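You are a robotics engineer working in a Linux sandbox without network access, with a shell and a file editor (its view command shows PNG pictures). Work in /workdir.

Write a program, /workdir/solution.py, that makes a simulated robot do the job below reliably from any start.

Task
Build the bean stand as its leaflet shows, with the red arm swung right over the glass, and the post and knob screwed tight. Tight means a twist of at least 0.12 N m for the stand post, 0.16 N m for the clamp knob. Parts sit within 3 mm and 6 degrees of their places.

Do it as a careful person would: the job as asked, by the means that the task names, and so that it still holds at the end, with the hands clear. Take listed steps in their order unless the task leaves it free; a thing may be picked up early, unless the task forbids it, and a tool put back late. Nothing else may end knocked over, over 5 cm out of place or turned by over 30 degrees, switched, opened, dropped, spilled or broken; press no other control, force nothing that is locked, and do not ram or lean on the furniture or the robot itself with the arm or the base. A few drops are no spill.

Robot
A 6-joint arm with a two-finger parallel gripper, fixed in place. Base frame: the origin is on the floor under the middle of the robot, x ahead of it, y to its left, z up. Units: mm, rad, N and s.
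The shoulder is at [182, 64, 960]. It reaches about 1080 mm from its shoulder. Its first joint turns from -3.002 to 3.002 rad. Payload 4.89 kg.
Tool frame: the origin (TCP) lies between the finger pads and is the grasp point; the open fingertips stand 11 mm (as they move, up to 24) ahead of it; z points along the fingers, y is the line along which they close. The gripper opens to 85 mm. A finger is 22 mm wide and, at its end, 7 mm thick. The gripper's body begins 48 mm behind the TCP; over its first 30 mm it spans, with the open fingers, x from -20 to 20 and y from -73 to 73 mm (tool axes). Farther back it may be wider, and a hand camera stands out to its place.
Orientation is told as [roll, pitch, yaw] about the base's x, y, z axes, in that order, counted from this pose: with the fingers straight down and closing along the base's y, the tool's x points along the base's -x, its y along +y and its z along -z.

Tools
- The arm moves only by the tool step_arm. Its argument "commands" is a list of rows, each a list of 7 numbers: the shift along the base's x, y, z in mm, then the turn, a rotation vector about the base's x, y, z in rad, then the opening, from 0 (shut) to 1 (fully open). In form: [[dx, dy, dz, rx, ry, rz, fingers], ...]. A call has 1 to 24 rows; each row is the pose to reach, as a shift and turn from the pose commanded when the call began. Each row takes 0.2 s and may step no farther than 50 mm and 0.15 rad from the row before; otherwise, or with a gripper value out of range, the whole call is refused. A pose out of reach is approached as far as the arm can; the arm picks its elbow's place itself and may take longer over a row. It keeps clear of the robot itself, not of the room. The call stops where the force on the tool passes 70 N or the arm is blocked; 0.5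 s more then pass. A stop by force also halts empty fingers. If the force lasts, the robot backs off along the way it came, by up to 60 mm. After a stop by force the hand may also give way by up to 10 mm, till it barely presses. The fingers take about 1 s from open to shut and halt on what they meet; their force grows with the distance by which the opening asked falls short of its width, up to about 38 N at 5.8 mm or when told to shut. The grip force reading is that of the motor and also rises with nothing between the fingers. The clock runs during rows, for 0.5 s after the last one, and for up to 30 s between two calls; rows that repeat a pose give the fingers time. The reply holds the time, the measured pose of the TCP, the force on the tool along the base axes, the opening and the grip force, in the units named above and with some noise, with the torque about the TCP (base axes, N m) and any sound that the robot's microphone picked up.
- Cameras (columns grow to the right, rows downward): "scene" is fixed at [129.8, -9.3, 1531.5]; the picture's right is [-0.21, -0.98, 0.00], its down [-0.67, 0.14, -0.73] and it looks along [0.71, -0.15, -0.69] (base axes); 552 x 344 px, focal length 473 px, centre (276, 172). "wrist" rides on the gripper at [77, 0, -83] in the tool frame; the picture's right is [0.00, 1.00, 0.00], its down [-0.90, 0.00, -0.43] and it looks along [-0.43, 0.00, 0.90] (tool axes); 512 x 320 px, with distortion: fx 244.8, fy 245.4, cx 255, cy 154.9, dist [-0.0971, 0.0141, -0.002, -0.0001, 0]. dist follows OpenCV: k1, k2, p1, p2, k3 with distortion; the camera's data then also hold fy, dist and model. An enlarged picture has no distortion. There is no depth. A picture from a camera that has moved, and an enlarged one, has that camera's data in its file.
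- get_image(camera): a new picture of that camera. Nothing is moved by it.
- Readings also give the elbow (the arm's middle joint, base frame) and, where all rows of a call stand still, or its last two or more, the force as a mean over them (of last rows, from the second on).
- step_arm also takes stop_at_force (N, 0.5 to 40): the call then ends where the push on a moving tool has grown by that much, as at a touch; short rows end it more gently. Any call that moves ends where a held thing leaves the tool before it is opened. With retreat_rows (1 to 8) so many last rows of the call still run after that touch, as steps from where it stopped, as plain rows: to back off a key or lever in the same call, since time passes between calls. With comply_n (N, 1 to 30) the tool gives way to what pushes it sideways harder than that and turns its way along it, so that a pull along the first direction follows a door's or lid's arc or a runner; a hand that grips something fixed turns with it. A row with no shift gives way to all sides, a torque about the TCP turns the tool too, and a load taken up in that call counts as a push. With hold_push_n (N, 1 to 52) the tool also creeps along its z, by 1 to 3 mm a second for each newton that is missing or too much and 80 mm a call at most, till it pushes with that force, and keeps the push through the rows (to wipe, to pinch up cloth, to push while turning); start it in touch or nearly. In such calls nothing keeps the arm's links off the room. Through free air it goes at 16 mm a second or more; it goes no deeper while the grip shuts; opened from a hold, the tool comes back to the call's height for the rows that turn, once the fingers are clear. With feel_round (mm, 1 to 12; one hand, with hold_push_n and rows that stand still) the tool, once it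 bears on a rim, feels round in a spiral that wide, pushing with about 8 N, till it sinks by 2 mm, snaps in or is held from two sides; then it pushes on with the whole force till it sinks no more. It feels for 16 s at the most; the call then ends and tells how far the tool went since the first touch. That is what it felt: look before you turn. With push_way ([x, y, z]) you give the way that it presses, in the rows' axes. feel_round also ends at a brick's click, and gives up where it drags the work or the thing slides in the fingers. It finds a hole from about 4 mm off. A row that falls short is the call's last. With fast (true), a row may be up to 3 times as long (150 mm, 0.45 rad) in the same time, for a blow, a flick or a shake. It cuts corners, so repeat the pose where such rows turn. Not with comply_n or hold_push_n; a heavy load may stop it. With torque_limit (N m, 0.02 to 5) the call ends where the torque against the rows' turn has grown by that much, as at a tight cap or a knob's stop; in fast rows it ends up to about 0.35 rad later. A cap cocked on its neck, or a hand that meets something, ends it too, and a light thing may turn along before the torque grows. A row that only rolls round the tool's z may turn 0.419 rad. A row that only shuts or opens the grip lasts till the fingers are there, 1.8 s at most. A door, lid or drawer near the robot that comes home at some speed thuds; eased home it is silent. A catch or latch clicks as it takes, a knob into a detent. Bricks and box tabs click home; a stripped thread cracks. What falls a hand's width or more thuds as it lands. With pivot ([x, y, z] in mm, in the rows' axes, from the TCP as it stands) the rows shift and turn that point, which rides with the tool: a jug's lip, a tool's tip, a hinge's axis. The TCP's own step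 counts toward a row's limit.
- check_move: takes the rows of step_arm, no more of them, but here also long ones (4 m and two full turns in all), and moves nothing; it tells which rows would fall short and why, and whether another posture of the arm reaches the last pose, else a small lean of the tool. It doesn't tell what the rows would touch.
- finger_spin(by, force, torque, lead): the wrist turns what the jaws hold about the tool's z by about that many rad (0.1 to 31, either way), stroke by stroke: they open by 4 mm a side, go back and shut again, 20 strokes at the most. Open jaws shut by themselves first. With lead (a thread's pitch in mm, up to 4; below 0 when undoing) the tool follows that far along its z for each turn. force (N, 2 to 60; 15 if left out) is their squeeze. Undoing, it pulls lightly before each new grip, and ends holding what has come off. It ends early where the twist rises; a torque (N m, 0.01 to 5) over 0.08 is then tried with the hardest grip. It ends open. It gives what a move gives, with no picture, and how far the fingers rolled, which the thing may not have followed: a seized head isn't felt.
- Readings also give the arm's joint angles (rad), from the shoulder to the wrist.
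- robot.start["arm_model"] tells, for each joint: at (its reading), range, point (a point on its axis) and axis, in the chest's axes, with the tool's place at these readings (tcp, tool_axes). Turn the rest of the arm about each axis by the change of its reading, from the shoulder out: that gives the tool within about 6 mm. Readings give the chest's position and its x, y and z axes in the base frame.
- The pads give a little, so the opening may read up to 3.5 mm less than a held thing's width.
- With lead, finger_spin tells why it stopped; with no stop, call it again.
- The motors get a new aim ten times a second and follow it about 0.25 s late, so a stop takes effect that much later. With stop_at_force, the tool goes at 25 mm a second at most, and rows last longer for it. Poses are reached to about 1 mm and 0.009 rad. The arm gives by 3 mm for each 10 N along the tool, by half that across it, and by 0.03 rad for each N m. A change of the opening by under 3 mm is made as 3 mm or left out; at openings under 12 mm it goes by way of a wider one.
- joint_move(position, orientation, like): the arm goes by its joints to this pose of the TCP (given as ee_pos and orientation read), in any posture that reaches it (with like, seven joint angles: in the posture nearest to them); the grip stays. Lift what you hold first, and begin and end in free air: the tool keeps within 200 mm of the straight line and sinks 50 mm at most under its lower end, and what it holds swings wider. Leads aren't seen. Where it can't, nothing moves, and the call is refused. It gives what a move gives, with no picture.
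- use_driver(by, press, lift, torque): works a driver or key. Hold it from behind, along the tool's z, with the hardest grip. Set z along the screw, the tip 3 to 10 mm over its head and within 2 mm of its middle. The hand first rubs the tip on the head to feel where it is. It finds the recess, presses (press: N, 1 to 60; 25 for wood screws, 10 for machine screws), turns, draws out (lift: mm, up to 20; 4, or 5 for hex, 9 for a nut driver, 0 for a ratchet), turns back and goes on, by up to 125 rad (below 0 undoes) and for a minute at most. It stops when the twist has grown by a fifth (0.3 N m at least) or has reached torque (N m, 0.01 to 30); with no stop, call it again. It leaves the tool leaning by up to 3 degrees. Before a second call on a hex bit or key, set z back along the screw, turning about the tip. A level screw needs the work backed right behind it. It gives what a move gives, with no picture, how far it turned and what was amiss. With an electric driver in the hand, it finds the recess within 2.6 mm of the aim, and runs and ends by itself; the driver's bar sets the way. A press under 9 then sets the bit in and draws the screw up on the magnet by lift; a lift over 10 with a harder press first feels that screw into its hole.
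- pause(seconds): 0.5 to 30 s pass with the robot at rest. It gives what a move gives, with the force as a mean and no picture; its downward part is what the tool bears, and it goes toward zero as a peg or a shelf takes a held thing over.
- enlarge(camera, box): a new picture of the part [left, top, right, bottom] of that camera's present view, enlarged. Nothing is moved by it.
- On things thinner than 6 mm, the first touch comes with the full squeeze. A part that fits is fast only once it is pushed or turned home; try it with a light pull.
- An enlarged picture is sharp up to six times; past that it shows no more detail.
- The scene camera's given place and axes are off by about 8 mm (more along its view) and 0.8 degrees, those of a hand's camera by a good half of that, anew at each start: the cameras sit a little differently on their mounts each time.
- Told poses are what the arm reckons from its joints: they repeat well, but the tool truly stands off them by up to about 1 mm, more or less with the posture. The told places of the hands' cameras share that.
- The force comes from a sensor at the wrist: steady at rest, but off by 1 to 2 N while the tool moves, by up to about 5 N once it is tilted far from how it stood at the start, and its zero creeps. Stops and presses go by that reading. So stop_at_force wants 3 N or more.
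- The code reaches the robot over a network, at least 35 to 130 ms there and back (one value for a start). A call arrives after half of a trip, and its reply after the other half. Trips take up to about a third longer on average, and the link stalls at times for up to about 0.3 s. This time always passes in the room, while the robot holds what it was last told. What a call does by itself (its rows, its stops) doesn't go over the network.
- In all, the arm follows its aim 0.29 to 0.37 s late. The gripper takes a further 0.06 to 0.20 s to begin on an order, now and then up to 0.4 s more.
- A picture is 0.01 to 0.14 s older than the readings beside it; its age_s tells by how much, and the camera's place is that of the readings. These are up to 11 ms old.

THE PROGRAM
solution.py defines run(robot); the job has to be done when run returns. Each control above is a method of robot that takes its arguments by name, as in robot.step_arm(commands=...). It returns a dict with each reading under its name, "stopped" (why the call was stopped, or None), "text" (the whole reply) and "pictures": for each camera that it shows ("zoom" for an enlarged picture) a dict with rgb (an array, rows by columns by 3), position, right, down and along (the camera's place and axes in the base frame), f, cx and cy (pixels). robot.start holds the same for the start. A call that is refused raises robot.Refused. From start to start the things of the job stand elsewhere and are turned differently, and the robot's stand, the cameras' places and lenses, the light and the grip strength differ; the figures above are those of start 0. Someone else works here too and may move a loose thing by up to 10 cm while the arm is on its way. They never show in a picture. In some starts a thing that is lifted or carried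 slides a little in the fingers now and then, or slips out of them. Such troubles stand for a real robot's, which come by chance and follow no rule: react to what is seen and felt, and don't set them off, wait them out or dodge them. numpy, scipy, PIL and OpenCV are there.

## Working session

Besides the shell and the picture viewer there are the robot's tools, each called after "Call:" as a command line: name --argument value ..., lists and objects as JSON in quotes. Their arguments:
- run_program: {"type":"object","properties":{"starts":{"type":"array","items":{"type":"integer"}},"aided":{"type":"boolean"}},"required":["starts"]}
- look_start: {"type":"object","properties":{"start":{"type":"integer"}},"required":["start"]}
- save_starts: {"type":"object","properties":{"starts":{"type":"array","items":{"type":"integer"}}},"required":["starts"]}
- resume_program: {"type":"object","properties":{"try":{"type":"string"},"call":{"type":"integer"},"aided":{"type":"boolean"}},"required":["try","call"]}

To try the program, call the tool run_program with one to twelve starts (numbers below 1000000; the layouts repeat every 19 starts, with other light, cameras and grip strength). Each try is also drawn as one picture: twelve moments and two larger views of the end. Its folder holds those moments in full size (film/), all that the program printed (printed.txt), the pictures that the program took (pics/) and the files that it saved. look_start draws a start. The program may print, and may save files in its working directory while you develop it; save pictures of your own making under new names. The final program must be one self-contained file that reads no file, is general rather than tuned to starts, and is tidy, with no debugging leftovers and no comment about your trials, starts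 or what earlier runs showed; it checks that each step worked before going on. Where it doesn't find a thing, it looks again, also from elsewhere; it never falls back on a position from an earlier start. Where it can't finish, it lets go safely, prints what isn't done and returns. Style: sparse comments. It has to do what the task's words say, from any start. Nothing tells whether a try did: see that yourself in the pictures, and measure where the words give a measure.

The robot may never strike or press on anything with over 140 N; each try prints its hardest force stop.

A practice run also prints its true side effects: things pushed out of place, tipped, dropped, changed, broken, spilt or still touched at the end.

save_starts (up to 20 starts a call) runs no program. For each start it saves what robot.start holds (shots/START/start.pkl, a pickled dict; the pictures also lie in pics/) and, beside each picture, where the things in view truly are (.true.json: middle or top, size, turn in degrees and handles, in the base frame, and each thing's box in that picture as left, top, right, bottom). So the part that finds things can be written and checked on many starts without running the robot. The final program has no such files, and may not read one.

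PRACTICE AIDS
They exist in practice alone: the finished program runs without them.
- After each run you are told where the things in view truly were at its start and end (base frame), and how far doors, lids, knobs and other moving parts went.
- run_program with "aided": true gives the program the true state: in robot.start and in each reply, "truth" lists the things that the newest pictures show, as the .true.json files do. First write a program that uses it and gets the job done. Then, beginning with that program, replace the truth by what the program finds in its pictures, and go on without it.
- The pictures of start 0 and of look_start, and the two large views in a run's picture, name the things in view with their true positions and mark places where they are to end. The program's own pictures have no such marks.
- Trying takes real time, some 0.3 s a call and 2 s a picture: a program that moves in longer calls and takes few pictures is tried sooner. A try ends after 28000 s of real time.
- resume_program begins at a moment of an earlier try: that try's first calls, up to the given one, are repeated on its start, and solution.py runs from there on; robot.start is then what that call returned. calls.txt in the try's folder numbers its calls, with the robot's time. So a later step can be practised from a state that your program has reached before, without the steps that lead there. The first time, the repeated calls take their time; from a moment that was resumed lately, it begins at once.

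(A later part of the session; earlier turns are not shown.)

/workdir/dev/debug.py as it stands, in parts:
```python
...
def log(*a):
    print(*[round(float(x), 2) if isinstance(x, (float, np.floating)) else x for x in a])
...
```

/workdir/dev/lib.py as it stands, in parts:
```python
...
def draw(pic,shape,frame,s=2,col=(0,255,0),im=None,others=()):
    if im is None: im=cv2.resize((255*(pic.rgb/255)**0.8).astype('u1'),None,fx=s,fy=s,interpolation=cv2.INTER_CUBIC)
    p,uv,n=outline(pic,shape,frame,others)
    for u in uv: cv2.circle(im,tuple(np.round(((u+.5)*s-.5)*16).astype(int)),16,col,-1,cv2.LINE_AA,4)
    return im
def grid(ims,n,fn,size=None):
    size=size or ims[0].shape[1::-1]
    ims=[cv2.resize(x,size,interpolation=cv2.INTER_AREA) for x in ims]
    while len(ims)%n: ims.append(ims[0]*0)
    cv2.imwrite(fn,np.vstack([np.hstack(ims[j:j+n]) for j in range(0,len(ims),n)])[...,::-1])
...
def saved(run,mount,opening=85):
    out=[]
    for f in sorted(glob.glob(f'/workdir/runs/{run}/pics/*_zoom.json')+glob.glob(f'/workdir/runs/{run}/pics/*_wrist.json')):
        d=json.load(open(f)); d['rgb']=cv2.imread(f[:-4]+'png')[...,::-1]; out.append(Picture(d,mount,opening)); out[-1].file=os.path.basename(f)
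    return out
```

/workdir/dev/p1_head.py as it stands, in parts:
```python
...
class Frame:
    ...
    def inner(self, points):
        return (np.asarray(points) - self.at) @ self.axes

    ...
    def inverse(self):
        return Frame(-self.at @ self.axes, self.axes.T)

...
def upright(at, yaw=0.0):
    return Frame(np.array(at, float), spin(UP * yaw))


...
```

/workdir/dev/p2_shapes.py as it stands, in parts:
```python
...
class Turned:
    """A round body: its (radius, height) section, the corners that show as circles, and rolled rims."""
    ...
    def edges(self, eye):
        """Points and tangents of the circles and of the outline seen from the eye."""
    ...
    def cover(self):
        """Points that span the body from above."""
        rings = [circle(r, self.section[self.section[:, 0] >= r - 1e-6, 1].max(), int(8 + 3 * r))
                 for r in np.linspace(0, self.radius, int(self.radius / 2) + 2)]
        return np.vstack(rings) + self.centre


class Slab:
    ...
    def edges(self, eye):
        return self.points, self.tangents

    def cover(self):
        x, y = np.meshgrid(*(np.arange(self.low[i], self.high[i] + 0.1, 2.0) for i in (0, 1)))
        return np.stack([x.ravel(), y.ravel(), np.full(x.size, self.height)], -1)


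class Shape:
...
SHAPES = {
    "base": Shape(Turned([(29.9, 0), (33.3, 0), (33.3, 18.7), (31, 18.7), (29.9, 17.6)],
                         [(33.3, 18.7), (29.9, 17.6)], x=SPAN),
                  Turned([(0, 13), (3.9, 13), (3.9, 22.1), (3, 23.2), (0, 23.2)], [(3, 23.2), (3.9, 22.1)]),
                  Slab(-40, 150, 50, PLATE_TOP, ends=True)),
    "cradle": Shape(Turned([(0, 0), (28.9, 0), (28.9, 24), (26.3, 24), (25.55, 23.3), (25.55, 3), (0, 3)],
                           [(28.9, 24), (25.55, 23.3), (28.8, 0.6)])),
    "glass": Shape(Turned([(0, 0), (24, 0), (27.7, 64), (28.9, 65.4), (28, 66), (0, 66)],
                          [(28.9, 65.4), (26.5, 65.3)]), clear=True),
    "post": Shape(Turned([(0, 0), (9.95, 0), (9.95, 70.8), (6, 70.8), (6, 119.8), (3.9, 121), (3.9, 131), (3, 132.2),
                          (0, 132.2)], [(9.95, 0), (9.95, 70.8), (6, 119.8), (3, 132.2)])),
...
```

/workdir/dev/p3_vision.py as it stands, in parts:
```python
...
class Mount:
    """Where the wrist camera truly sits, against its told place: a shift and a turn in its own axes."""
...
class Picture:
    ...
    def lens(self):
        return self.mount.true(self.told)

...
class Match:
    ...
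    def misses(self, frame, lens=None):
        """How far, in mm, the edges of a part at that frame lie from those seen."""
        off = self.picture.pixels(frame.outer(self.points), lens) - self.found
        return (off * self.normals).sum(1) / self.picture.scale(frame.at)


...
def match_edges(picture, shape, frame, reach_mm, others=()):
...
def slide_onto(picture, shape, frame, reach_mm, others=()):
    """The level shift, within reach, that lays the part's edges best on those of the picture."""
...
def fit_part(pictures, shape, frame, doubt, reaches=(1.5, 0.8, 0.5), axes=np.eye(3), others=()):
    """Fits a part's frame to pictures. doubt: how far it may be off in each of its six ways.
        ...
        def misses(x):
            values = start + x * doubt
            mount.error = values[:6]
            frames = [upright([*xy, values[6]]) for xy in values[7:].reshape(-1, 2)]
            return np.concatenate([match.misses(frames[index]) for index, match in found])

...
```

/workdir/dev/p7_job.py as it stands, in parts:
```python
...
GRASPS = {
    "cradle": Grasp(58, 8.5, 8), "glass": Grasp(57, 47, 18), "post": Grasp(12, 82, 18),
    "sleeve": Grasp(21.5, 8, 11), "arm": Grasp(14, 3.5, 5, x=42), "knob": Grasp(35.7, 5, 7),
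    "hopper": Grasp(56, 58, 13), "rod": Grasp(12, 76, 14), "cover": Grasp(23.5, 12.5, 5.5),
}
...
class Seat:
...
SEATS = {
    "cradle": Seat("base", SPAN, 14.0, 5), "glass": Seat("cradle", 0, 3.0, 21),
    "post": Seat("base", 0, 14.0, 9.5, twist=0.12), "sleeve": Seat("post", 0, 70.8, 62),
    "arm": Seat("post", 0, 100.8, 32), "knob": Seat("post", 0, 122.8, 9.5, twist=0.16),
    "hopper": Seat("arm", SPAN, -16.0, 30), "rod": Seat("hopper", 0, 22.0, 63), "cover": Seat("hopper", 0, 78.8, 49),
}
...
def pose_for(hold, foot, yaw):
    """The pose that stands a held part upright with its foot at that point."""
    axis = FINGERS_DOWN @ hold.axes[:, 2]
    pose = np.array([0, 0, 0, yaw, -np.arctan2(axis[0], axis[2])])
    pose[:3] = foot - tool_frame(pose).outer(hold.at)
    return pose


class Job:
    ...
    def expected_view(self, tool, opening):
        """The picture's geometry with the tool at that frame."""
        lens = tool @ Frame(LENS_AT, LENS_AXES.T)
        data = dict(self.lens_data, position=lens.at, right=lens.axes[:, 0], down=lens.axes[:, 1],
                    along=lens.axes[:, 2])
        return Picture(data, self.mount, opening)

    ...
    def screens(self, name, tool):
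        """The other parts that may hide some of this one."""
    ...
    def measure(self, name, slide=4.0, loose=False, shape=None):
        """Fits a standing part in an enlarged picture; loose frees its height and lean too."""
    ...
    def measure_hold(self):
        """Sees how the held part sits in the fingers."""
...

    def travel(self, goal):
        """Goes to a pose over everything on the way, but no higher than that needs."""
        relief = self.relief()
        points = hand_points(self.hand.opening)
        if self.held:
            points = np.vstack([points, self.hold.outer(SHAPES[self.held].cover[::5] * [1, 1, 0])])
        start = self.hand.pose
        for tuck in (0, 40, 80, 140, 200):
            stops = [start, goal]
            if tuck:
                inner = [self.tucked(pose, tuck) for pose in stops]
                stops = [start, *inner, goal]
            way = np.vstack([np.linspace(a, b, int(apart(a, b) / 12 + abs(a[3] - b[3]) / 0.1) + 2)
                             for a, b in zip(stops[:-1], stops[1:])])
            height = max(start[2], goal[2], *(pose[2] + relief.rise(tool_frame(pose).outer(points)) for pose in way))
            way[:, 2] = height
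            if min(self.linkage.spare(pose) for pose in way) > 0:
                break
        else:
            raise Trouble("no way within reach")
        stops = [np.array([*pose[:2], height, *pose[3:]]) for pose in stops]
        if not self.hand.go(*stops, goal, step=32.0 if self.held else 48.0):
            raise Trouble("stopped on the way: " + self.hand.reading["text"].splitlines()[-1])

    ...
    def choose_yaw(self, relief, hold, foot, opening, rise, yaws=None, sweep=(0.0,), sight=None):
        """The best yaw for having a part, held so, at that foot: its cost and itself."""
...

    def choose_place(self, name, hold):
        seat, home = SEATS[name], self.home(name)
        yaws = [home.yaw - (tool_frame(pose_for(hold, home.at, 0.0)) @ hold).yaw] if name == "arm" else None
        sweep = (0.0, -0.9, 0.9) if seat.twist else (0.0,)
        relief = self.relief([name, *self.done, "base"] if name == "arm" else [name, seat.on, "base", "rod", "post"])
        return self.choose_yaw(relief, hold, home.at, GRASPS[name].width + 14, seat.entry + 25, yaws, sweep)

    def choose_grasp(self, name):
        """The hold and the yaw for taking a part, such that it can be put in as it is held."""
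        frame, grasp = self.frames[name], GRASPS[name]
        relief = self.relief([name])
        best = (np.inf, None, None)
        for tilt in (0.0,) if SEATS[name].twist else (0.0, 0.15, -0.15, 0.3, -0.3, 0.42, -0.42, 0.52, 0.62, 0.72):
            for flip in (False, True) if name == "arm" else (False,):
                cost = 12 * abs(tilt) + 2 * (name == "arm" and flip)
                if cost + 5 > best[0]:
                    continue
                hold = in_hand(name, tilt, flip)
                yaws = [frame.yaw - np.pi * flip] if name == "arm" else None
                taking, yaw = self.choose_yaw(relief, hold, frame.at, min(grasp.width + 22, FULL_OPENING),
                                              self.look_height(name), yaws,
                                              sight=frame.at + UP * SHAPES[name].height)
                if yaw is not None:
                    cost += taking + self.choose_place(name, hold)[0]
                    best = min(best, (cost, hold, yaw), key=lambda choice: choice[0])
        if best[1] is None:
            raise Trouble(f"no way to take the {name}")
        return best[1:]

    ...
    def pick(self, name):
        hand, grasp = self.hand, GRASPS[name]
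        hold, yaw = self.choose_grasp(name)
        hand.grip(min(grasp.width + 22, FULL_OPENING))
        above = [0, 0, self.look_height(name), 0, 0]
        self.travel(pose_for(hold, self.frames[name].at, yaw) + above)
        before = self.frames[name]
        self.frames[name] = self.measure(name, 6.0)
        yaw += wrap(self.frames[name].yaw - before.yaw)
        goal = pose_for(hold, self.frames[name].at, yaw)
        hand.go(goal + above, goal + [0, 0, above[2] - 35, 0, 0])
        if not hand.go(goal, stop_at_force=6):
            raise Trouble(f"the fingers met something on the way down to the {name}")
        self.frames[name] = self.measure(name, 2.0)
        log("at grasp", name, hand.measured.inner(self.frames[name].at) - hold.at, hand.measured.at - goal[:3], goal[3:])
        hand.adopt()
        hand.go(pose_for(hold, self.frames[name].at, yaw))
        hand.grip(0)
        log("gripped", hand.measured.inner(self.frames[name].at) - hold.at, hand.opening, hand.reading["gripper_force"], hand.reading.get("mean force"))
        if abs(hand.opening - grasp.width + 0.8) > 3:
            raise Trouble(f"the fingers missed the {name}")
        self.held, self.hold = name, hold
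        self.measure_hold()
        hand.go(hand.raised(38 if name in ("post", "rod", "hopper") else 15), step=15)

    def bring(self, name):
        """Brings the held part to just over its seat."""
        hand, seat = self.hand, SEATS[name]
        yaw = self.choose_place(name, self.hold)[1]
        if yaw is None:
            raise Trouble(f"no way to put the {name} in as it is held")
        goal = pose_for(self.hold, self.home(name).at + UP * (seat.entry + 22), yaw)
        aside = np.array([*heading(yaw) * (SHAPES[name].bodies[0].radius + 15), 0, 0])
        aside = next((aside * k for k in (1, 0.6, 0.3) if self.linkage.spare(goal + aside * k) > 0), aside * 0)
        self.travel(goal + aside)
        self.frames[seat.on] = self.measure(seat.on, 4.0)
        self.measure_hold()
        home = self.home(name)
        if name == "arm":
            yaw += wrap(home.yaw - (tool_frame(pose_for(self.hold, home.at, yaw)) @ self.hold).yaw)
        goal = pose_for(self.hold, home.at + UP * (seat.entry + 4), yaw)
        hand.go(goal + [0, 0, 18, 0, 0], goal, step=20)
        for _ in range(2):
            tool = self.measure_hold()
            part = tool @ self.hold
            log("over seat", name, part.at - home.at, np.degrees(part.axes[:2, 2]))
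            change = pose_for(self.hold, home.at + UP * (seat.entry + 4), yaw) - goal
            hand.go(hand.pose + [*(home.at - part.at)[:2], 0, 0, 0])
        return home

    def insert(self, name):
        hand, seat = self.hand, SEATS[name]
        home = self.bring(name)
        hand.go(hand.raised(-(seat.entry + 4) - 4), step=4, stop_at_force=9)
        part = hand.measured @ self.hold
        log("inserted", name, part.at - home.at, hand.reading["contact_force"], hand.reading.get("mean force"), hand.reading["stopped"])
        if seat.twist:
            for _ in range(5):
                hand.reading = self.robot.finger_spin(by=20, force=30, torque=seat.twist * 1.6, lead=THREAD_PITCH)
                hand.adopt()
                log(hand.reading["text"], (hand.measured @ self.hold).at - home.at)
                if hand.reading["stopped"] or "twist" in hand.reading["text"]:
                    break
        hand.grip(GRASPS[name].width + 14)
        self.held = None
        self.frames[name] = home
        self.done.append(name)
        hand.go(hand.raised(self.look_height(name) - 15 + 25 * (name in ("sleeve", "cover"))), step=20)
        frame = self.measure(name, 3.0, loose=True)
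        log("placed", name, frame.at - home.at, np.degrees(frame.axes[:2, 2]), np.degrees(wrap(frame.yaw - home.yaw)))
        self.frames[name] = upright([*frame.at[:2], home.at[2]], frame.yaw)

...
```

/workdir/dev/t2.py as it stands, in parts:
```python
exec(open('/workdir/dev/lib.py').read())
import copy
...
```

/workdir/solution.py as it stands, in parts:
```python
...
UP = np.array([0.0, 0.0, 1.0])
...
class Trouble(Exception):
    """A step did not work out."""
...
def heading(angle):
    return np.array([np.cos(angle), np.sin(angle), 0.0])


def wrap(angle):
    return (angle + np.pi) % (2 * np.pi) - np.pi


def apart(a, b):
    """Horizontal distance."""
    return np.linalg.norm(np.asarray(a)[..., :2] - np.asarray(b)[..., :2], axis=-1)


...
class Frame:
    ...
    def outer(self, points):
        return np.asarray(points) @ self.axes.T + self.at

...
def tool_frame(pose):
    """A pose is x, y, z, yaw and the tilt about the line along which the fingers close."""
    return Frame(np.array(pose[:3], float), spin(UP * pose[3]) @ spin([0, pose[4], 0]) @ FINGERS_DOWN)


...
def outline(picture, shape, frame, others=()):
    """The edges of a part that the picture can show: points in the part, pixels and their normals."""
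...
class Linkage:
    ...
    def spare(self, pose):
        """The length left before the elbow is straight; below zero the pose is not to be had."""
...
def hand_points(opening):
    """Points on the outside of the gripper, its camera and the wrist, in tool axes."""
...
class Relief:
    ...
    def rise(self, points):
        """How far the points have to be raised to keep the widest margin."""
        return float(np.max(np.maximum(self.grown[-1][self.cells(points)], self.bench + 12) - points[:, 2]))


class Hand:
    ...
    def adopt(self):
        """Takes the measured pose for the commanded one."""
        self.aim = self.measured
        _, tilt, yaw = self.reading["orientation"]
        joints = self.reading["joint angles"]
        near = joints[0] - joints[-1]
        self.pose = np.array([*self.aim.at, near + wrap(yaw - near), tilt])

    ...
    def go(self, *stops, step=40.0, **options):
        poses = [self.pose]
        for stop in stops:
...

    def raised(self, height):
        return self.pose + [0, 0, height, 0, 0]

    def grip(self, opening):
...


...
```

```bash
cd /workdir; cat > dev/t5.py <<'E'
exec(open('/workdir/dev/lib.py').read())
_circle=circle
def circle(radius,height=0.0,count=24): return _circle(radius,height,90)
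m=Mount(); m.error=np.r_[3.66,-3.62,2.76,np.radians([-0.03,-0.37,0.38])]
P=saved('008_start5',m)[1+16:]
def glass(r,h,r2,h2,rb,rt,ri,hi): return Shape(Turned([(0,0),(rb,0),(rt,63),(0,63)],[(r,h),(r2,h2),(ri,hi)]),clear=True)
ps=[P[8],P[9],P[10]]; ps[2].opening=54
x0=x=np.array([922.4,-65.7,28.9,65.2,27.1,65.5,23.2,27.5,23.1,1.0])
for it in range(6):
    S=glass(*x[2:]); f=upright([x[0],x[1],730.6])
    ms=[match_edges(p,S,f,0.8 if it<3 else 0.5) for p in ps[:2]]
    idx=[[np.argmin(np.linalg.norm(S.edges(f.inner(mm.picture.lens.at))[0]-q,axis=1)) for q in mm.points] for mm in ms]
    def res(y):
        S=glass(*y[2:]); f=upright([y[0],y[1],730.6]); o=[]
        for mm,ii in zip(ms,idx):
            mm.points=S.edges(f.inner(mm.picture.lens.at))[0][ii]; o.append(mm.misses(f)*mm.weights)
        return np.r_[np.concatenate(o),(y-x0)*0.5]
    x=least_squares(res,x,loss='cauchy',f_scale=0.2).x; print(x)
S=glass(*x[2:]); f=upright([x[0],x[1],730.6])
circle=_circle
ims=[draw(p,S,f,2) for p in ps[:2]]
for k,z,op in ((10,730.6,54),(12,790,54),(13,773,54),(15,748.6,70)):
    p=P[k]; p.opening=op
    g=upright({10:[x[0],x[1],z],12:[917.6,31.8,z],13:[874.2,37.2,z],15:[874.2,37.3,z]}[k])
    g=slide_onto(p,S,g,4)
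    g,share,_=fit_part([p],S,g,[2,2,2,.04,.04,0],(1.5,.8,.5))
    print(k,g.at,np.degrees(g.axes[:2,2]),share,(p.tool.inverse()@g).at)
    ims.append(draw(p,S,g,2))
grid(ims,3,'v/a.png',(600,375))
E
python3 dev/t5.py
```

```text
[921.73 -65.49  28.77  66.45  26.77  66.51  23.31  27.37  23.15   1.21]
[921.51 -65.44  28.75  66.87  26.59  66.87  23.17  27.37  23.09   1.74]
[921.51 -65.44  28.75  66.87  26.52  66.93  23.16  27.4   23.09   1.73]
[921.54 -65.45  28.76  66.83  26.52  66.9   23.18  27.41  23.1    1.66]
[921.55 -65.45  28.76  66.82  26.51  66.89  23.18  27.42  23.1    1.65]
[921.55 -65.45  28.77  66.82  26.51  66.88  23.18  27.42  23.1    1.64]
10 [922.11 -64.98 730.39] [-0.25  0.31] 0.4130236804485321 [ 2.07  0.95 67.86]
12 [913.44  33.34 789.91] [ 0.21 -0.11] 0.29911214113235474 [ 1.51  0.73 67.66]
13 [869.78  38.67 772.89] [ 0.47 -0.32] 0.39613041281700134 [ 1.98  0.69 67.43]
15 [871.69  37.58 748.08] [-0.81  0.08] 0.4536154270172119 [  0.13  -0.1  117.37]
```

View /workdir/v/a.png

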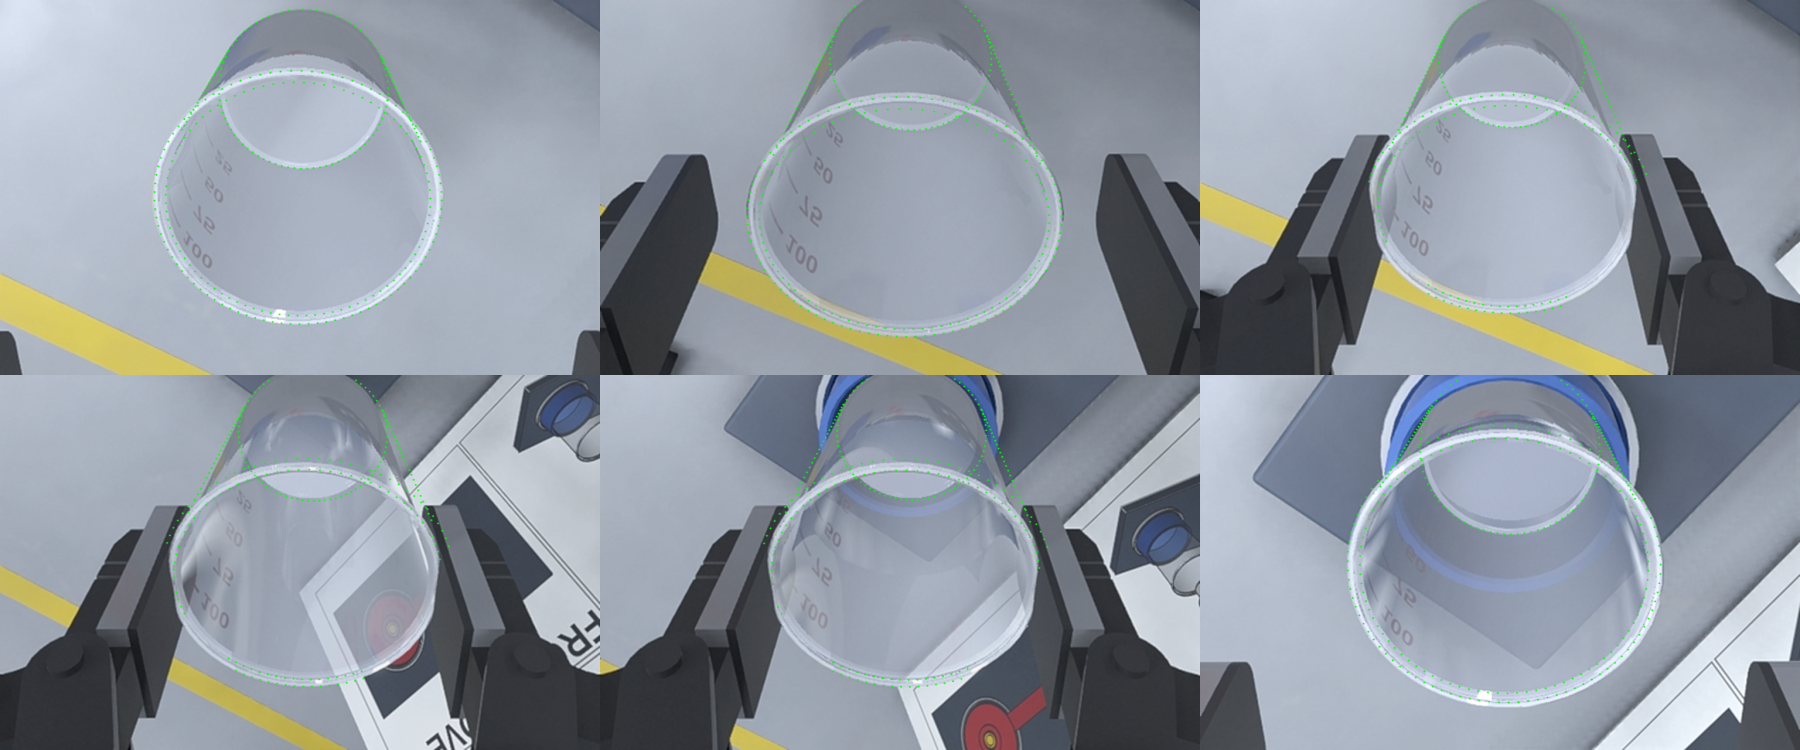

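```bash
cd /workdir; python3 - <<'E'
import cv2,numpy as np
a=cv2.imread('runs/008_start5/pics/065_zoom.png'); print(a.shape)
a=cv2.resize(a,None,fx=3,fy=3,interpolation=cv2.INTER_CUBIC)[:,330:1200]
a=np.clip((a.astype(float)-110)*1.8,0,255).astype('u1')
b=cv2.imread('runs/008_start5/pics/072_zoom.png')
b=cv2.resize(b,None,fx=3,fy=3,interpolation=cv2.INTER_CUBIC)[:,330:1200]
b=np.clip((b.astype(float)-100)*1.8,0,255).astype('u1')
cv2.imwrite('v/a.png',np.hstack([a,b]))
E
```

```text
(320, 512, 3)
```

View /workdir/v/a.png

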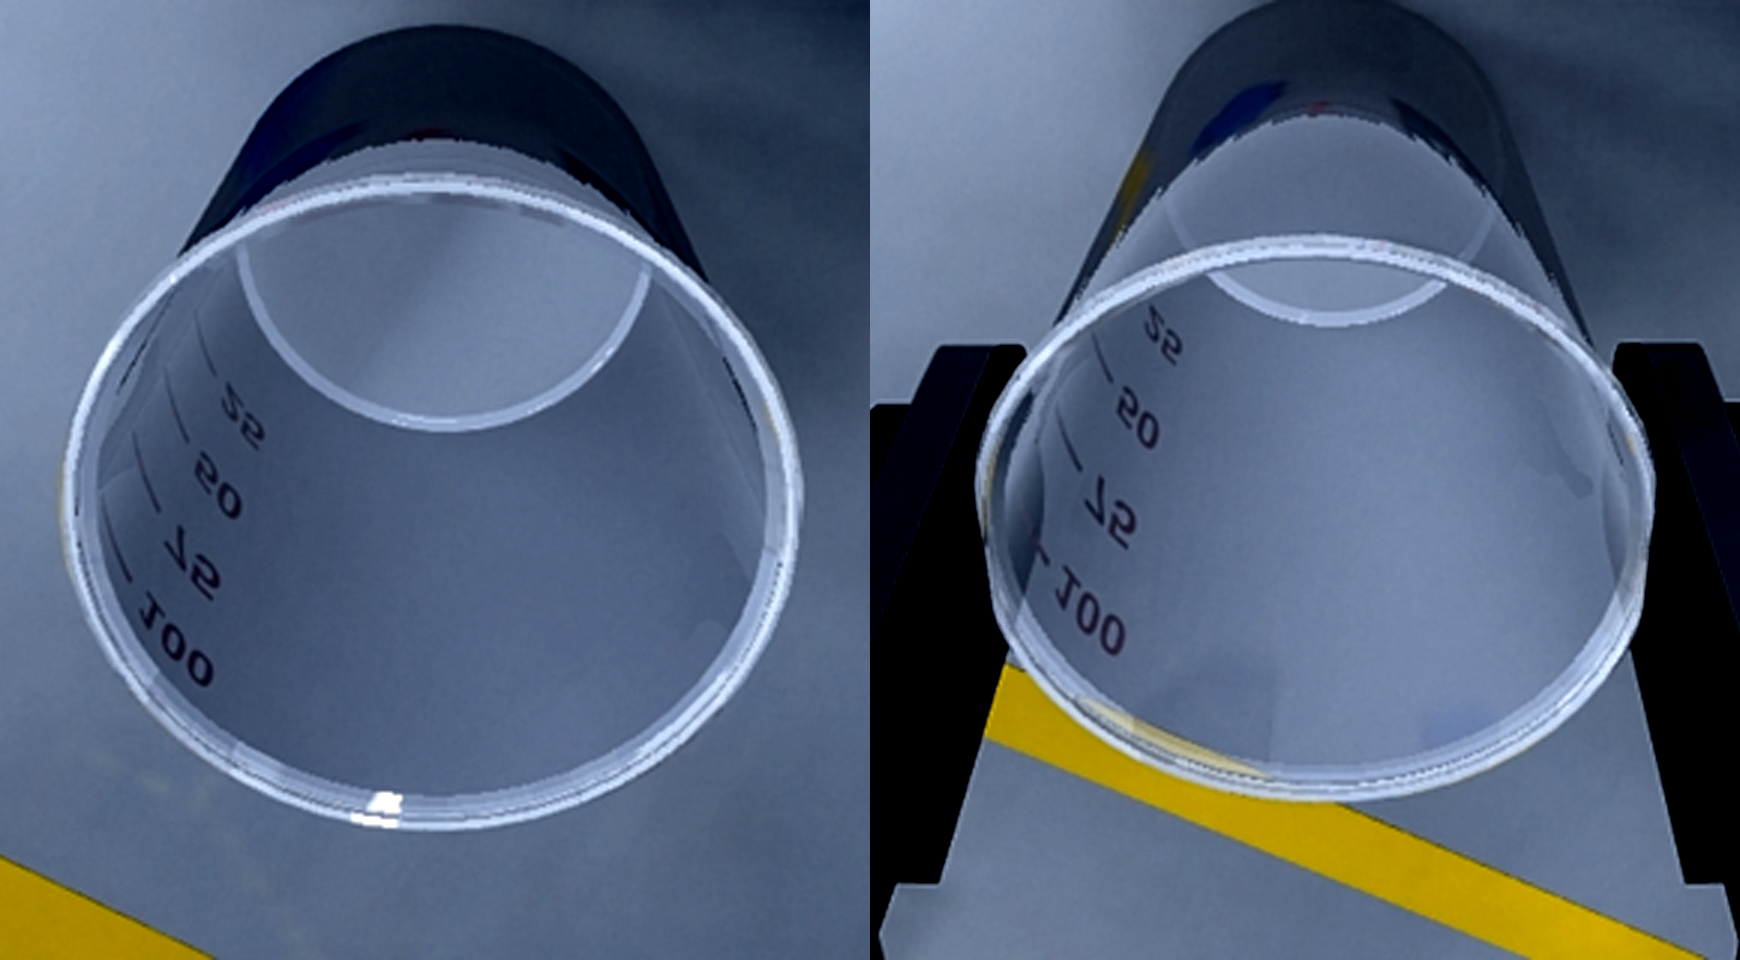

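```bash
cd /workdir; python3 - <<'E'
s=open('dev/t5.py').read()
s=s.replace("def glass(r,h,r2,h2,rb,rt,ri,hi): return Shape(Turned([(0,0),(rb,0),(rt,63),(0,63)],[(r,h),(r2,h2),(ri,hi)]),clear=True)",
"def glass(r,t,r2,h2,rb,rt,ri,hi): return Shape(Turned([(0,0),(rb,0),(rt,63),(0,63)],[(r2,h2),(ri,hi)],beads=[(r,66-t/2,t)]),clear=True)")
s=s.replace("[922.4,-65.7,28.9,65.2,27.1,65.5,23.2,27.5,23.1,1.0]","[922.6,-65.7,28.1,1.6,26.3,63.5,23.2,27.3,23.1,1.0]")
open('dev/t5.py','w').write(s)
E
python3 dev/t5.py
```

```text
[922.52 -65.71  28.16   1.7   26.6   63.82  23.75  27.49  23.35  -0.84]
[922.37 -65.73  28.16   1.9   26.68  63.95  23.65  27.66  23.35  -0.58]
[922.32 -65.73  28.16   1.98  26.78  63.8   23.57  27.79  23.34  -0.46]
[922.29 -65.74  28.16   1.96  26.82  63.75  23.55  27.8   23.33  -0.36]
[922.27 -65.74  28.16   1.95  26.83  63.75  23.53  27.83  23.34  -0.31]
[922.26 -65.74  28.17   1.94  26.82  63.76  23.53  27.83  23.33  -0.28]
10 [922.67 -65.17 731.11] [-0.4  -0.02] 0.3491242229938507 [ 1.47  0.89 67.14]
12 [914.67  32.9  789.87] [0.38 0.28] 0.3153007924556732 [ 0.25  0.44 67.66]
13 [870.41  38.55 773.27] [ 0.93 -0.04] 0.41290247440338135 [ 1.36  0.64 67.04]
15 [872.3   37.72 748.71] [ 0.19 -0.11] 0.6425309777259827 [ -0.44   0.1  116.73]
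```

View /workdir/v/a.png

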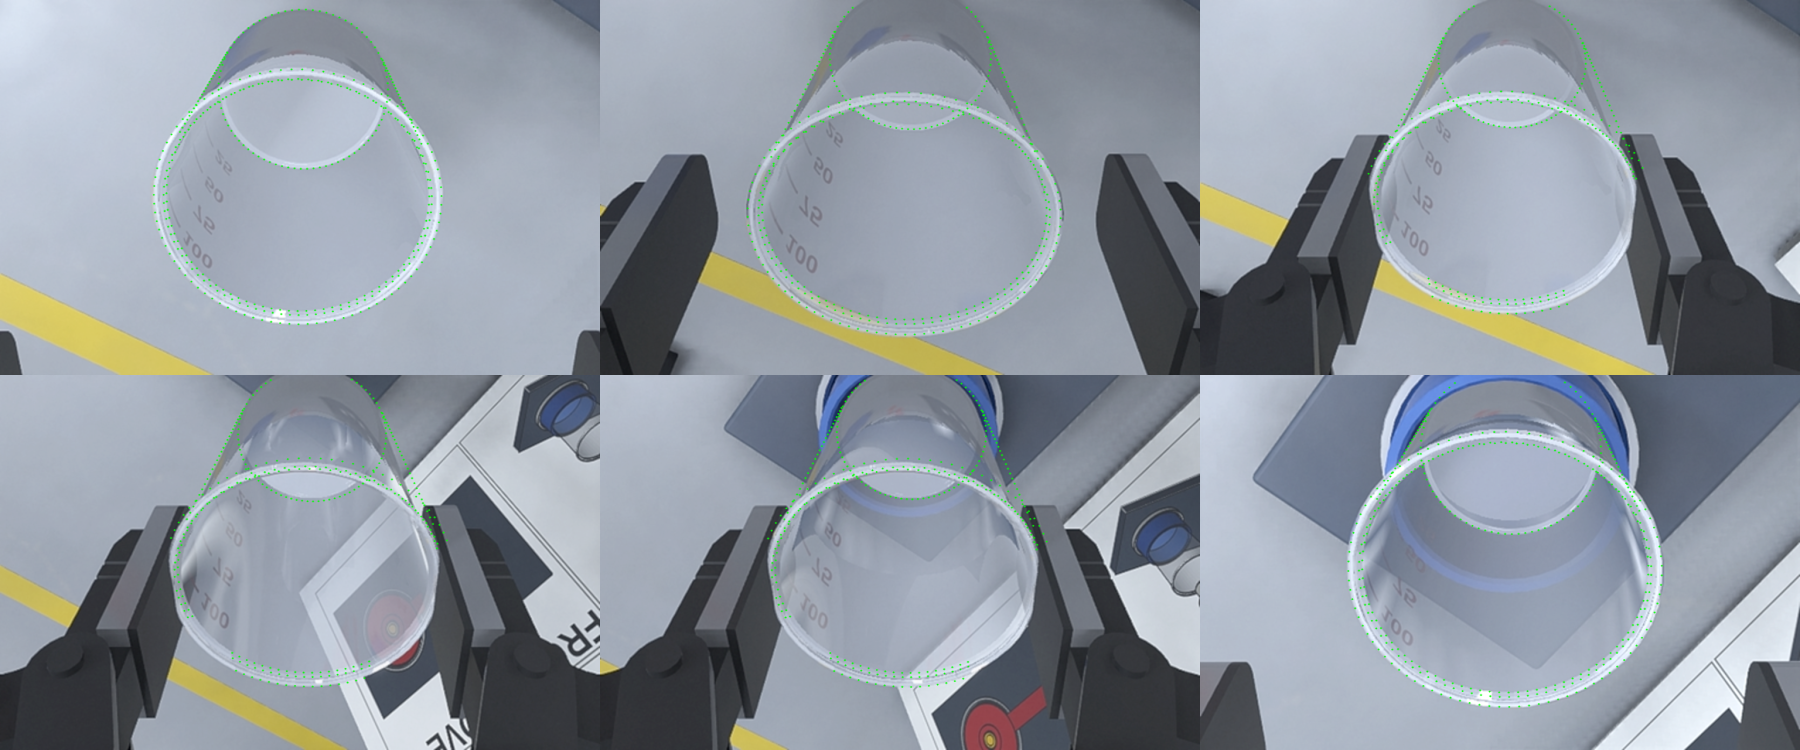

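```bash
cd /workdir; python3 - <<'E'
import re
s=open('dev/p2_shapes.py').read()
a=s.index('    "glass": Shape('); b=s.index('    "post": Shape(')
s=s[:a]+'''    "glass": Shape(Turned([(0, 0), (23.5, 0), (27.6, 63.5), (29, 65), (28.2, 66), (0, 66)],
                          [(26.8, 63.8), (23.35, 0)], beads=[(28.15, 65.05, 1.9)]), clear=True),
'''+s[b:]
open('dev/p2_shapes.py','w').write(s)
s=open('dev/p7_job.py').read()
s=s.replace('"glass": Seat("cradle", 0, 3.0, 21)','"glass": Seat("cradle", 0, 3.5, 21)')
a=s.index('    def choose_place('); b=s.index('    def choose_grasp(')
s=s[:a]+'''    def choose_place(self, name, hold):
        seat, home = SEATS[name], self.home(name)
        yaws = [home.yaw - (tool_frame(pose_for(hold, home.at, 0.0)) @ hold).yaw] if name == "arm" else None
        sweep = (0.0, -0.9, -1.8, -2.6) if seat.twist else (0.0,)
        in_line = [other for other in self.done if apart(self.frames[other].at, home.at) < 15]
        relief = self.relief([name, "base", *in_line])
        return self.choose_yaw(relief, hold, home.at, GRASPS[name].width + 14, seat.entry + 25, yaws, sweep)

    def vantage(self, name, pose, mouth):
        """A pose near the given one from which the held part hides little of this one about its mouth."""
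        shape, frame, relief = SHAPES[name], self.frames[name], self.relief()
        best = (-1, None)
        for back, side in [(45, 0), (30, 0), (30, 35), (30, -35), (0, 50), (0, -50), (-25, 55), (-25, -55), (0, 0)]:
            shifted = pose + [*(heading(pose[3]) * back + heading(pose[3] + np.pi / 2) * side), 0, 0]
            shifted[2] += max(relief.rise(tool_frame(shifted).outer(self.carried())) - 10, 0)
            if self.linkage.spare(shifted) < 0:
                continue
            tool = tool_frame(shifted)
            points = outline(self.expected_view(tool, self.hand.opening), shape, frame, self.screens(name, tool))[0]
            seen = np.sum(np.linalg.norm(frame.outer(points) - mouth, axis=1) < 40)
            best = max(best, (seen * (1 - abs(side) / 500 - (shifted[2] - pose[2]) / 300), shifted),
                       key=lambda choice: choice[0])
        if best[1] is None:
            raise Trouble(f"no way to look at the {name}")
        return best[1]

'''+s[b:]
s=s.replace('''        relief = self.relief()
        points = hand_points(self.hand.opening)
        if self.held:
            points = np.vstack([points, self.hold.outer(SHAPES[self.held].cover[::5] * [1, 1, 0])])
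        start = self.hand.pose
''','''        relief, points, start = self.relief(), self.carried(), self.hand.pose
''')
s=s.replace('''    def travel(self, goal):''','''    def carried(self):
        """Points on the hand and under what it holds, in tool axes."""
        points = hand_points(self.hand.opening)
        if self.held:
            points = np.vstack([points, self.hold.outer(SHAPES[self.held].cover[::5] * [1, 1, 0])])
        return points

    def travel(self, goal):''')
s=s.replace('''        hand.adopt()
        hand.go(pose_for(hold, self.frames[name].at, yaw))
        hand.grip(0)''','''        hand.grip(0)''')
a=s.index('        aside = np.array([*heading(yaw)'); b=s.index('    def insert(')
s=s[:a]+'''        self.travel(self.vantage(seat.on, goal, self.home(name).at + UP * seat.entry))
        self.frames[seat.on] = self.measure(seat.on, 4.0)
        self.measure_hold()
        home = self.home(name)
        if name == "arm":
            yaw += wrap(home.yaw - (tool_frame(pose_for(self.hold, home.at, yaw)) @ self.hold).yaw)
        goal = pose_for(self.hold, home.at + UP * (seat.entry + 4), yaw)
        hand.go([*goal[:2], hand.pose[2], *goal[3:]], goal, step=20)
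        part = self.measure_hold() @ self.hold
        log("over seat", name, part.at - home.at, np.degrees(part.axes[:2, 2]), goal[3:])
        return home, yaw

'''+s[b:]
s=s.replace('''        home = self.bring(name)
        hand.go(hand.raised(-(seat.entry + 4) - 4), step=4, stop_at_force=9)''','''        home, yaw = self.bring(name)
        hand.go(pose_for(self.hold, home.at - UP * 4, yaw), step=4, stop_at_force=9)''')
s=s.replace('''log(hand.reading["text"], (hand.measured @ self.hold).at - home.at)''','''log(hand.reading["text"].splitlines()[-3:], hand.pose[3], (hand.measured @ self.hold).at - home.at)''')
s=s.replace("by=20, force=30","by=30, force=30")
open('dev/p7_job.py','w').write(s)
E
cat > dev/mk.sh <<'E'
cd /workdir; cat dev/p[0-9]_*.py dev/debug.py dev/${1:-aided_main}.py > solution.py; python3 -m py_compile solution.py
E
sh dev/mk.sh
```

```text
(no output)
```

Call:
run_program --starts '[5]' --aided true

```text
start 5: the program crashed; ended at 498 s after 153 calls; force stops 0; side effects: none; picture: runs/010_start5/film.png
truly, at the start (base frame, mm): stand base middle [843.0, 71.0, 741.0], turned -45.0 degrees; glass cradle middle [853.0, -135.0, 742.0], turned 78.0 degrees; measuring glass middle [923.0, -64.0, 763.0], turned 12.0 degrees; spacer sleeve middle [690.0, 62.0, 745.0], turned -139.0 degrees; swing arm middle [761.0, -46.0, 741.0], turned 158.0 degrees; bean hopper middle [613.0, 197.0, 772.0], turned 104.0 degrees; stopper rod middle [649.0, 140.0, 806.0], turned -45.0 degrees; hopper cover middle [697.0, -142.0, 742.0], turned -74.0 degrees; stand post middle [608.0, 99.0, 800.0], turned -45.0 degrees; clamp knob middle [631.0, -2.0, 741.0], turned 69.0 degrees; blue bulb adapter middle [458.0, 172.0, 777.0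], turned -45.0 degrees; green bulb adapter middle [514.0, 228.0, 777.0], turned -45.0 degrees; red bulb middle [397.0, 233.0, 772.0], turned -45.0 degrees; blue bulb middle [453.0, 289.0, 772.0], turned -45.0 degrees; yellow bulb adapter middle [392.0, 350.0, 777.0], turned -45.0 degrees
truly, at the end (base frame, mm): stand base middle [843.0, 71.0, 741.0], turned -46.0 degrees; glass cradle middle [873.0, 39.0, 756.0], turned 156.0 degrees; measuring glass middle [873.0, 39.0, 781.0], turned 18.0 degrees; spacer sleeve middle [804.0, 110.0, 830.0], turned -130.0 degrees; swing arm middle [830.0, 64.0, 855.0], turned -61.0 degrees; bean hopper middle [528.0, 129.0, 760.0], turned -4.0 degrees; stopper rod middle [649.0, 140.0, 806.0], turned -45.0 degrees; hopper cover middle [697.0, -142.0, 742.0], turned -74.0 degrees; stand post middle [804.0, 110.0, 810.0], turned -65.0 degrees; clamp knob middle [804.0, 110.0, 878.0], turned 79.0 degrees; green bulb adapter middle [514.0, 228.0, 777.0], turned -45.0 degrees; blue bulb adapter middle [458.0, 172.0, 777.0], turned -45.0 degrees; bean stand leaflet middle [938.0, 228.0, 863.0], turned -43.0 degrees; lamp strip leaflet middle [621.0, 579.0, 863.0], turned -45.0 degrees
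truly, parts that move: brown mailer left inner wall turns from 90 (shut) to 0 (open) degrees: 0 at the start, 0 to 0 on the way, 0 at the end; brown mailer left wall top turns from 90 (shut) to 0 (open) degrees: 0 at the start, 0 to 0 on the way, 0 at the end; brown mailer left front ear turns from 90 (shut) to 0 (open) degrees: -0 at the start, -0 to -0 on the way, -0 at the end; brown mailer left outer wall turns from 90 (shut) to 0 (open) degrees: -0 at the start, -0 to -0 on the way, -0 at the end; brown mailer left back ear turns from 90 (shut) to 0 (open) degrees: 0 at the start, 0 to 0 on the way, 0 at the end
] measure knob [630.28  -3.62 730.64] 0.76
  [37] measure knob [630.19  -3.67 730.64] 0.82
at grasp knob [ 0.38 -0.26 -0.29] [ 0.22  0.02 -0.28] [-0.37 -0.  ]
gripped [ 0.38 -0.26 -0.09] 36.1 33.8 [0.28, 0.22, 0.61]
  [38] hold knob [629.84  -3.73 731.03] 0.74 [ 0.32  0.04 -0.29] [ 0.04  0.49 -0.  ]
  [39] measure post [804.02 109.3  744.64] 0.78
  [40] hold knob [848.46 107.73 898.12] 0.84 [ 0.01 -0.13  0.44] [-0.   -0.03  0.  ]
  [41] hold knob [803.87 109.12 880.61] 0.85 [ 0.03  0.01 -0.07] [-0.   -0.07  0.  ]
over seat knob [-0.15 -0.18 13.17] [-0.01  0.14] [-0.03 -0.01]
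inserted knob [ 0.02 -0.08  8.23] [-0.1, -0.3, 0.7] None stopped in row 4: the force on the tool changed by as much as was asked; the commanded pose now lies on the row's line, as far along as the tool got
['chest axes: [[1.0, 0.0, 0.0], [0.0, 1.0, 0.0], [0.0, 0.0, 1.0]]', 'fingers rolled: 18.326', 'strokes: 7'] -2.65 [0.64 0.32 4.34]
['chest axes: [[1.0, 0.0, 0.0], [0.0, 1.0, 0.0], [0.0, 0.0, 1.0]]', 'fingers rolled: 15.708', 'strokes: 6'] -2.65 [ 0.91 -0.34  1.94]
['fingers rolled: 3.648', 'strokes: 4', 'stopped: the twist at the wrist rose to the torque asked for'] -0.43 [ 0.42 -0.07  2.33]
  [42] measure knob [803.94 108.87 867.6 ] 0.77
placed knob [-0.08 -0.43  0.16] [0.37 0.1 ] -0.0
  [43] measure hopper [612.98 196.16 730.64] 0.78
  [44] measure hopper [612.76 196.22 730.64] 0.67
at grasp hopper [ 0.06  0.48 -0.11] [-0.08 -0.36 -0.11] [-0.41 -0.  ]
gripped [0.06 0.48 0.09] 55.7 33.0 [-0.15, 0.27, 0.53]
  [45] hold hopper [612.21 195.63 731.13] 0.75 [ 0.18  0.21 -0.31] [-0.34 -0.23 -0.  ]
Traceback (most recent call last):
  File "solution.py", line 997, in run
    job.insert(name)
    ~~~~~~~~~~^^^^^^
  File "solution.py", line 909, in insert
    home, yaw = self.bring(name)
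                ~~~~~~~~~~^^^^^^
  File "solution.py", line 895, in bring
    self.travel(self.vantage(seat.on, goal, self.home(name).at + UP * seat.entry))
    ~~~~~~~~~~~^^^^^^^^^^^^^^^^^^^^^^^^^^^^^^^^^^^^^^^^^^^^^^^^^^^^^^^^^^^^^^^^^^^
  File "solution.py", line 771, in travel
    raise Trouble("stopped on the way: " + self.hand.reading["text"].splitlines()[-1])
<run_path>.Trouble: stopped on the way: stopped in row 6: the held thing left the tool; the commanded pose is now the measured one
```

```bash
cd /workdir; sed -n 1,75p runs/010_start5/printed.txt | cut -c1-230; tail -12 runs/010_start5/calls.txt | cut -c1-300
```

```text
calibrated [ 3.61 -3.56  2.65] [-0.02 -0.35  0.32] 730.64 0.11 [('sleeve', 2), ('cover', 10), ('cradle', 3)]
  [1] measure cradle [ 852.83 -136.79  730.64] 0.97
  [2] measure cradle [ 852.76 -137.32  730.64] 0.96
at grasp cradle [-0.32  0.07  0.03] [-0.03 -0.21  0.03] [-1.64 -0.  ]
gripped [-0.42  0.07  0.33] 57.1 33.5 [0.62, 0.09, 0.49]
  [3] hold cradle [ 852.16 -137.16  730.83] 0.88 [ 0.56 -0.05  0.38] [-0.13 -0.07 -0.  ]
  [4] measure base [803.46 108.53 730.64] 0.85
  [5] hold cradle [917.75  28.23 785.29] 0.95 [-0.06 -0.08  1.5 ] [ 0.06 -0.22  0.  ]
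  [6] hold cradle [873.33  37.42 754.11] 0.94 [ 0.13 -0.01 -0.11] [0.03 0.1  0.  ]
over seat cradle [-0.44 -0.01  9.47] [-0.11  0.03] [-0.25  0.01]
inserted cradle [ 0.2   0.12 -0.13] [-1.0, 0.0, 7.5] None None
  [7] measure cradle [873.18  37.59 744.98] 0.92
placed cradle [-0.6   0.16  0.34] [ 0.06 -0.06] 0.0
  [8] measure glass [922.12 -65.67 730.64] 0.62
  [9] measure glass [922.48 -65.63 730.64] 0.47
at grasp glass [-0.83 -0.04  0.51] [-0.32  0.17  0.51] [-0.23 -0.  ]
gripped [-0.73 -0.2   1.51] 54.3 31.3 [0.02, 0.16, 2.16]
  [10] hold glass [922.34 -65.76 731.28] 0.39 [-1.05  0.14  1.08] [-0.14 -0.39 -0.  ]
  [11] measure cradle [873.54  37.5  744.64] 0.99
  [12] hold glass [906.87  68.64 791.44] 0.45 [-0.15  0.22  0.12] [-0.19 -0.07 -0.  ]
  [13] hold glass [872.56  36.94 773.92] 0.48 [ 0.08 -0.01 -0.  ] [-0.1   0.11 -0.  ]
over seat glass [-0.98 -0.57 25.78] [ 0.2  -0.45] [-0.12  0.01]
inserted glass [-0.56  0.15  0.8 ] [-1.7, -0.1, 8.5] None None
  [14] measure glass [871.95  36.63 749.41] 0.58
placed glass [-1.58 -0.87  1.27] [0.   0.15] -0.0
  [15] measure post [607.72  97.87 734.64] 0.8
  [16] measure post [608.22  98.   734.64] 0.68
at grasp post [ 0.11 -0.35  0.46] [-0.02  0.33  0.46] [ 0.33 -0.  ]
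gripped [ 0.11 -0.57  0.56] 12.0 34.3 [0.78, 0.1, 0.85]
  [17] hold post [607.42  97.95 735.96] 0.54 [ 0.46 -0.06 -0.8 ] [-0.01  0.05  0.  ]
  [18] measure base [802.93 108.47 730.64] 0.71
  [19] hold post [847.95 107.22 776.96] 0.83 [ 0.09  0.04 -0.59] [ 0.01 -0.2   0.  ]
  [20] hold post [801.75 108.22 758.84] 0.85 [ 0.04 -0.01 -0.14] [ 0.01 -0.03  0.  ]
over seat post [-1.18 -0.25 14.21] [0.04 0.16] [-0.03  0.  ]
inserted post [-0.24 -0.08  5.89] [0.2, 0.3, 0.8] None stopped in row 5: the force on the tool changed by as much as was asked; the commanded pose now lies on the row's line, as far along as the tool got
['chest axes: [[1.0, 0.0, 0.0], [0.0, 1.0, 0.0], [0.0, 0.0, 1.0]]', 'fingers rolled: 18.326', 'strokes: 7'] -2.66 [2.06 1.23 1.2 ]
['fingers rolled: 4.52', 'strokes: 4', 'stopped: it turns too hard, or the strokes slip, at about 0.17 N m'] -1.22 [0.13 4.72 1.51]
  [21] measure post [804.14 108.94 745.45] 0.73
placed post [1.21 0.47 0.82] [-0.1   0.05] 0.0
  [22] measure sleeve [689.82  61.14 730.64] 0.95
  [23] measure sleeve [689.88  61.24 730.64] 0.96
at grasp sleeve [0.44 0.51 0.3 ] [ 0.28 -0.54  0.3 ] [-0.38 -0.  ]
gripped [0.54 0.47 0.4 ] 21.6 33.6 [0.23, -0.03, 0.12]
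  [24] hold sleeve [689.28  60.62 731.17] 0.94 [ 0.46 -0.03  0.01] [-0.03 -0.19 -0.  ]
  [25] measure post [803.9  109.21 744.64] 0.91
  [26] hold sleeve [848.58 106.87 899.5 ] 0.98 [-0.05 -0.05  0.05] [ 0.01 -0.06  0.  ]
  [27] hold sleeve [803.5  108.44 881.67] 0.98 [-0.01  0.05 -0.01] [-0.01 -0.03 -0.  ]
over seat sleeve [-0.4  -0.77 66.23] [ 0.03 -0.02] [-0.03  0.  ]
inserted sleeve [-0.16 -0.23  0.95] [0.3, -0.1, 1.5] None stopped in row 21: the force on the tool changed by as much as was asked; the commanded pose now lies on the row's line, as far along as the tool got
  [28] measure sleeve [803.57 108.58 816.3 ] 0.85
placed sleeve [-0.33 -0.63  0.86] [-0.22  0.04] 0.0
  [29] measure arm [809.39 -67.82 730.64] 0.95
  [30] measure arm [809.53 -67.86 730.64] 0.92
at grasp arm [-0.36 -0.03 -0.63] [-0.22  0.17 -0.72] [-0.39 -0.  ]
gripped [-0.33  0.03 -0.49] 14.0 33.6 [0.57, 0.17, 0.7]
  [31] hold arm [809.18 -68.19 730.65] 0.96 [-0.22 -0.04 -0.48] [-0.01  0.44  0.13]
  [32] measure post [803.7  109.33 744.64] 0.59
  [33] hold arm [807.89 155.48 899.15] 0.92 [-0.04  0.01 -0.11] [ 0.   -0.14  0.03]
  [34] hold arm [803.41 109.59 881.09] 0.96 [-0.02 -0.02 -0.33] [-0.   -0.18  0.  ]
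over seat arm [-0.28  0.26 35.65] [ 0.47 -0.08] [ 2.34 -0.01]
inserted arm [ 0.36 -0.08  0.71] [0.5, -0.1, 1.4] None stopped in row 13: the force on the tool changed by as much as was asked; the commanded pose now lies on the row's line, as far along as the tool got
  [35] measure arm [803.75 109.24 846.58] 0.87
placed arm [ 0.06 -0.09  1.14] [ 2.69 -1.28] -0.11
  [36] measure knob [630.28  -3.62 730.64] 0.76
  [37] measure knob [630.19  -3.67 730.64] 0.82
at grasp knob [ 0.38 -0.26 -0.29] [ 0.22  0.02 -0.28] [-0.37 -0.  ]
gripped [ 0.38 -0.26 -0.09] 36.1 33.8 [0.28, 0.22, 0.61]
  [38] hold knob [629.84  -3.73 731.03] 0.74 [ 0.32  0.04 -0.29] [ 0.04  0.49 -0.  ]
  [39] measure post [804.02 109.3  744.64] 0.78
  [40] hold knob [848.46 107.73 898.12] 0.84 [ 0.01 -0.13  0.44] [-0.   -0.03  0.  ]
  [41] hold knob [803.87 109.12 880.61] 0.85 [ 0.03  0.01 -0.07] [-0.   -0.07  0.  ]
over seat knob [-0.15 -0.18 13.17] [-0.01  0.14] [-0.03 -0.01]
inserted knob [ 0.02 -0.08  8.23] [-0.1, -0.3, 0.7] None stopped in row 4: the force on the tool changed by as much as was asked; the commanded pose now lies on the row's line, as far along as the tool got
['chest axes: [[1.0, 0.0, 0.0], [0.0, 1.0, 0.0], [0.0, 0.0, 1.0]]', 'fingers rolled: 18.326', 'strokes: 7'] -2.65 [0.64 0.32 4.34]
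['chest axes: [[1.0, 0.0, 0.0], [0.0, 1.0, 0.0], [0.0, 0.0, 1.0]]', 'fingers rolled: 15.708', 'strokes: 6'] -2.65 [ 0.91 -0.34  1.94]
142 482.8 s step_arm
143 482.9 s enlarge
144 484.8 s step_arm
145 487.7 s step_arm
146 487.8 s enlarge
147 489.2 s step_arm
148 491.5 s step_arm
149 491.6 s enlarge
150 493.5 s step_arm
151 493.6 s enlarge
152 495.6 s step_arm
153 497.7 s step_arm
```

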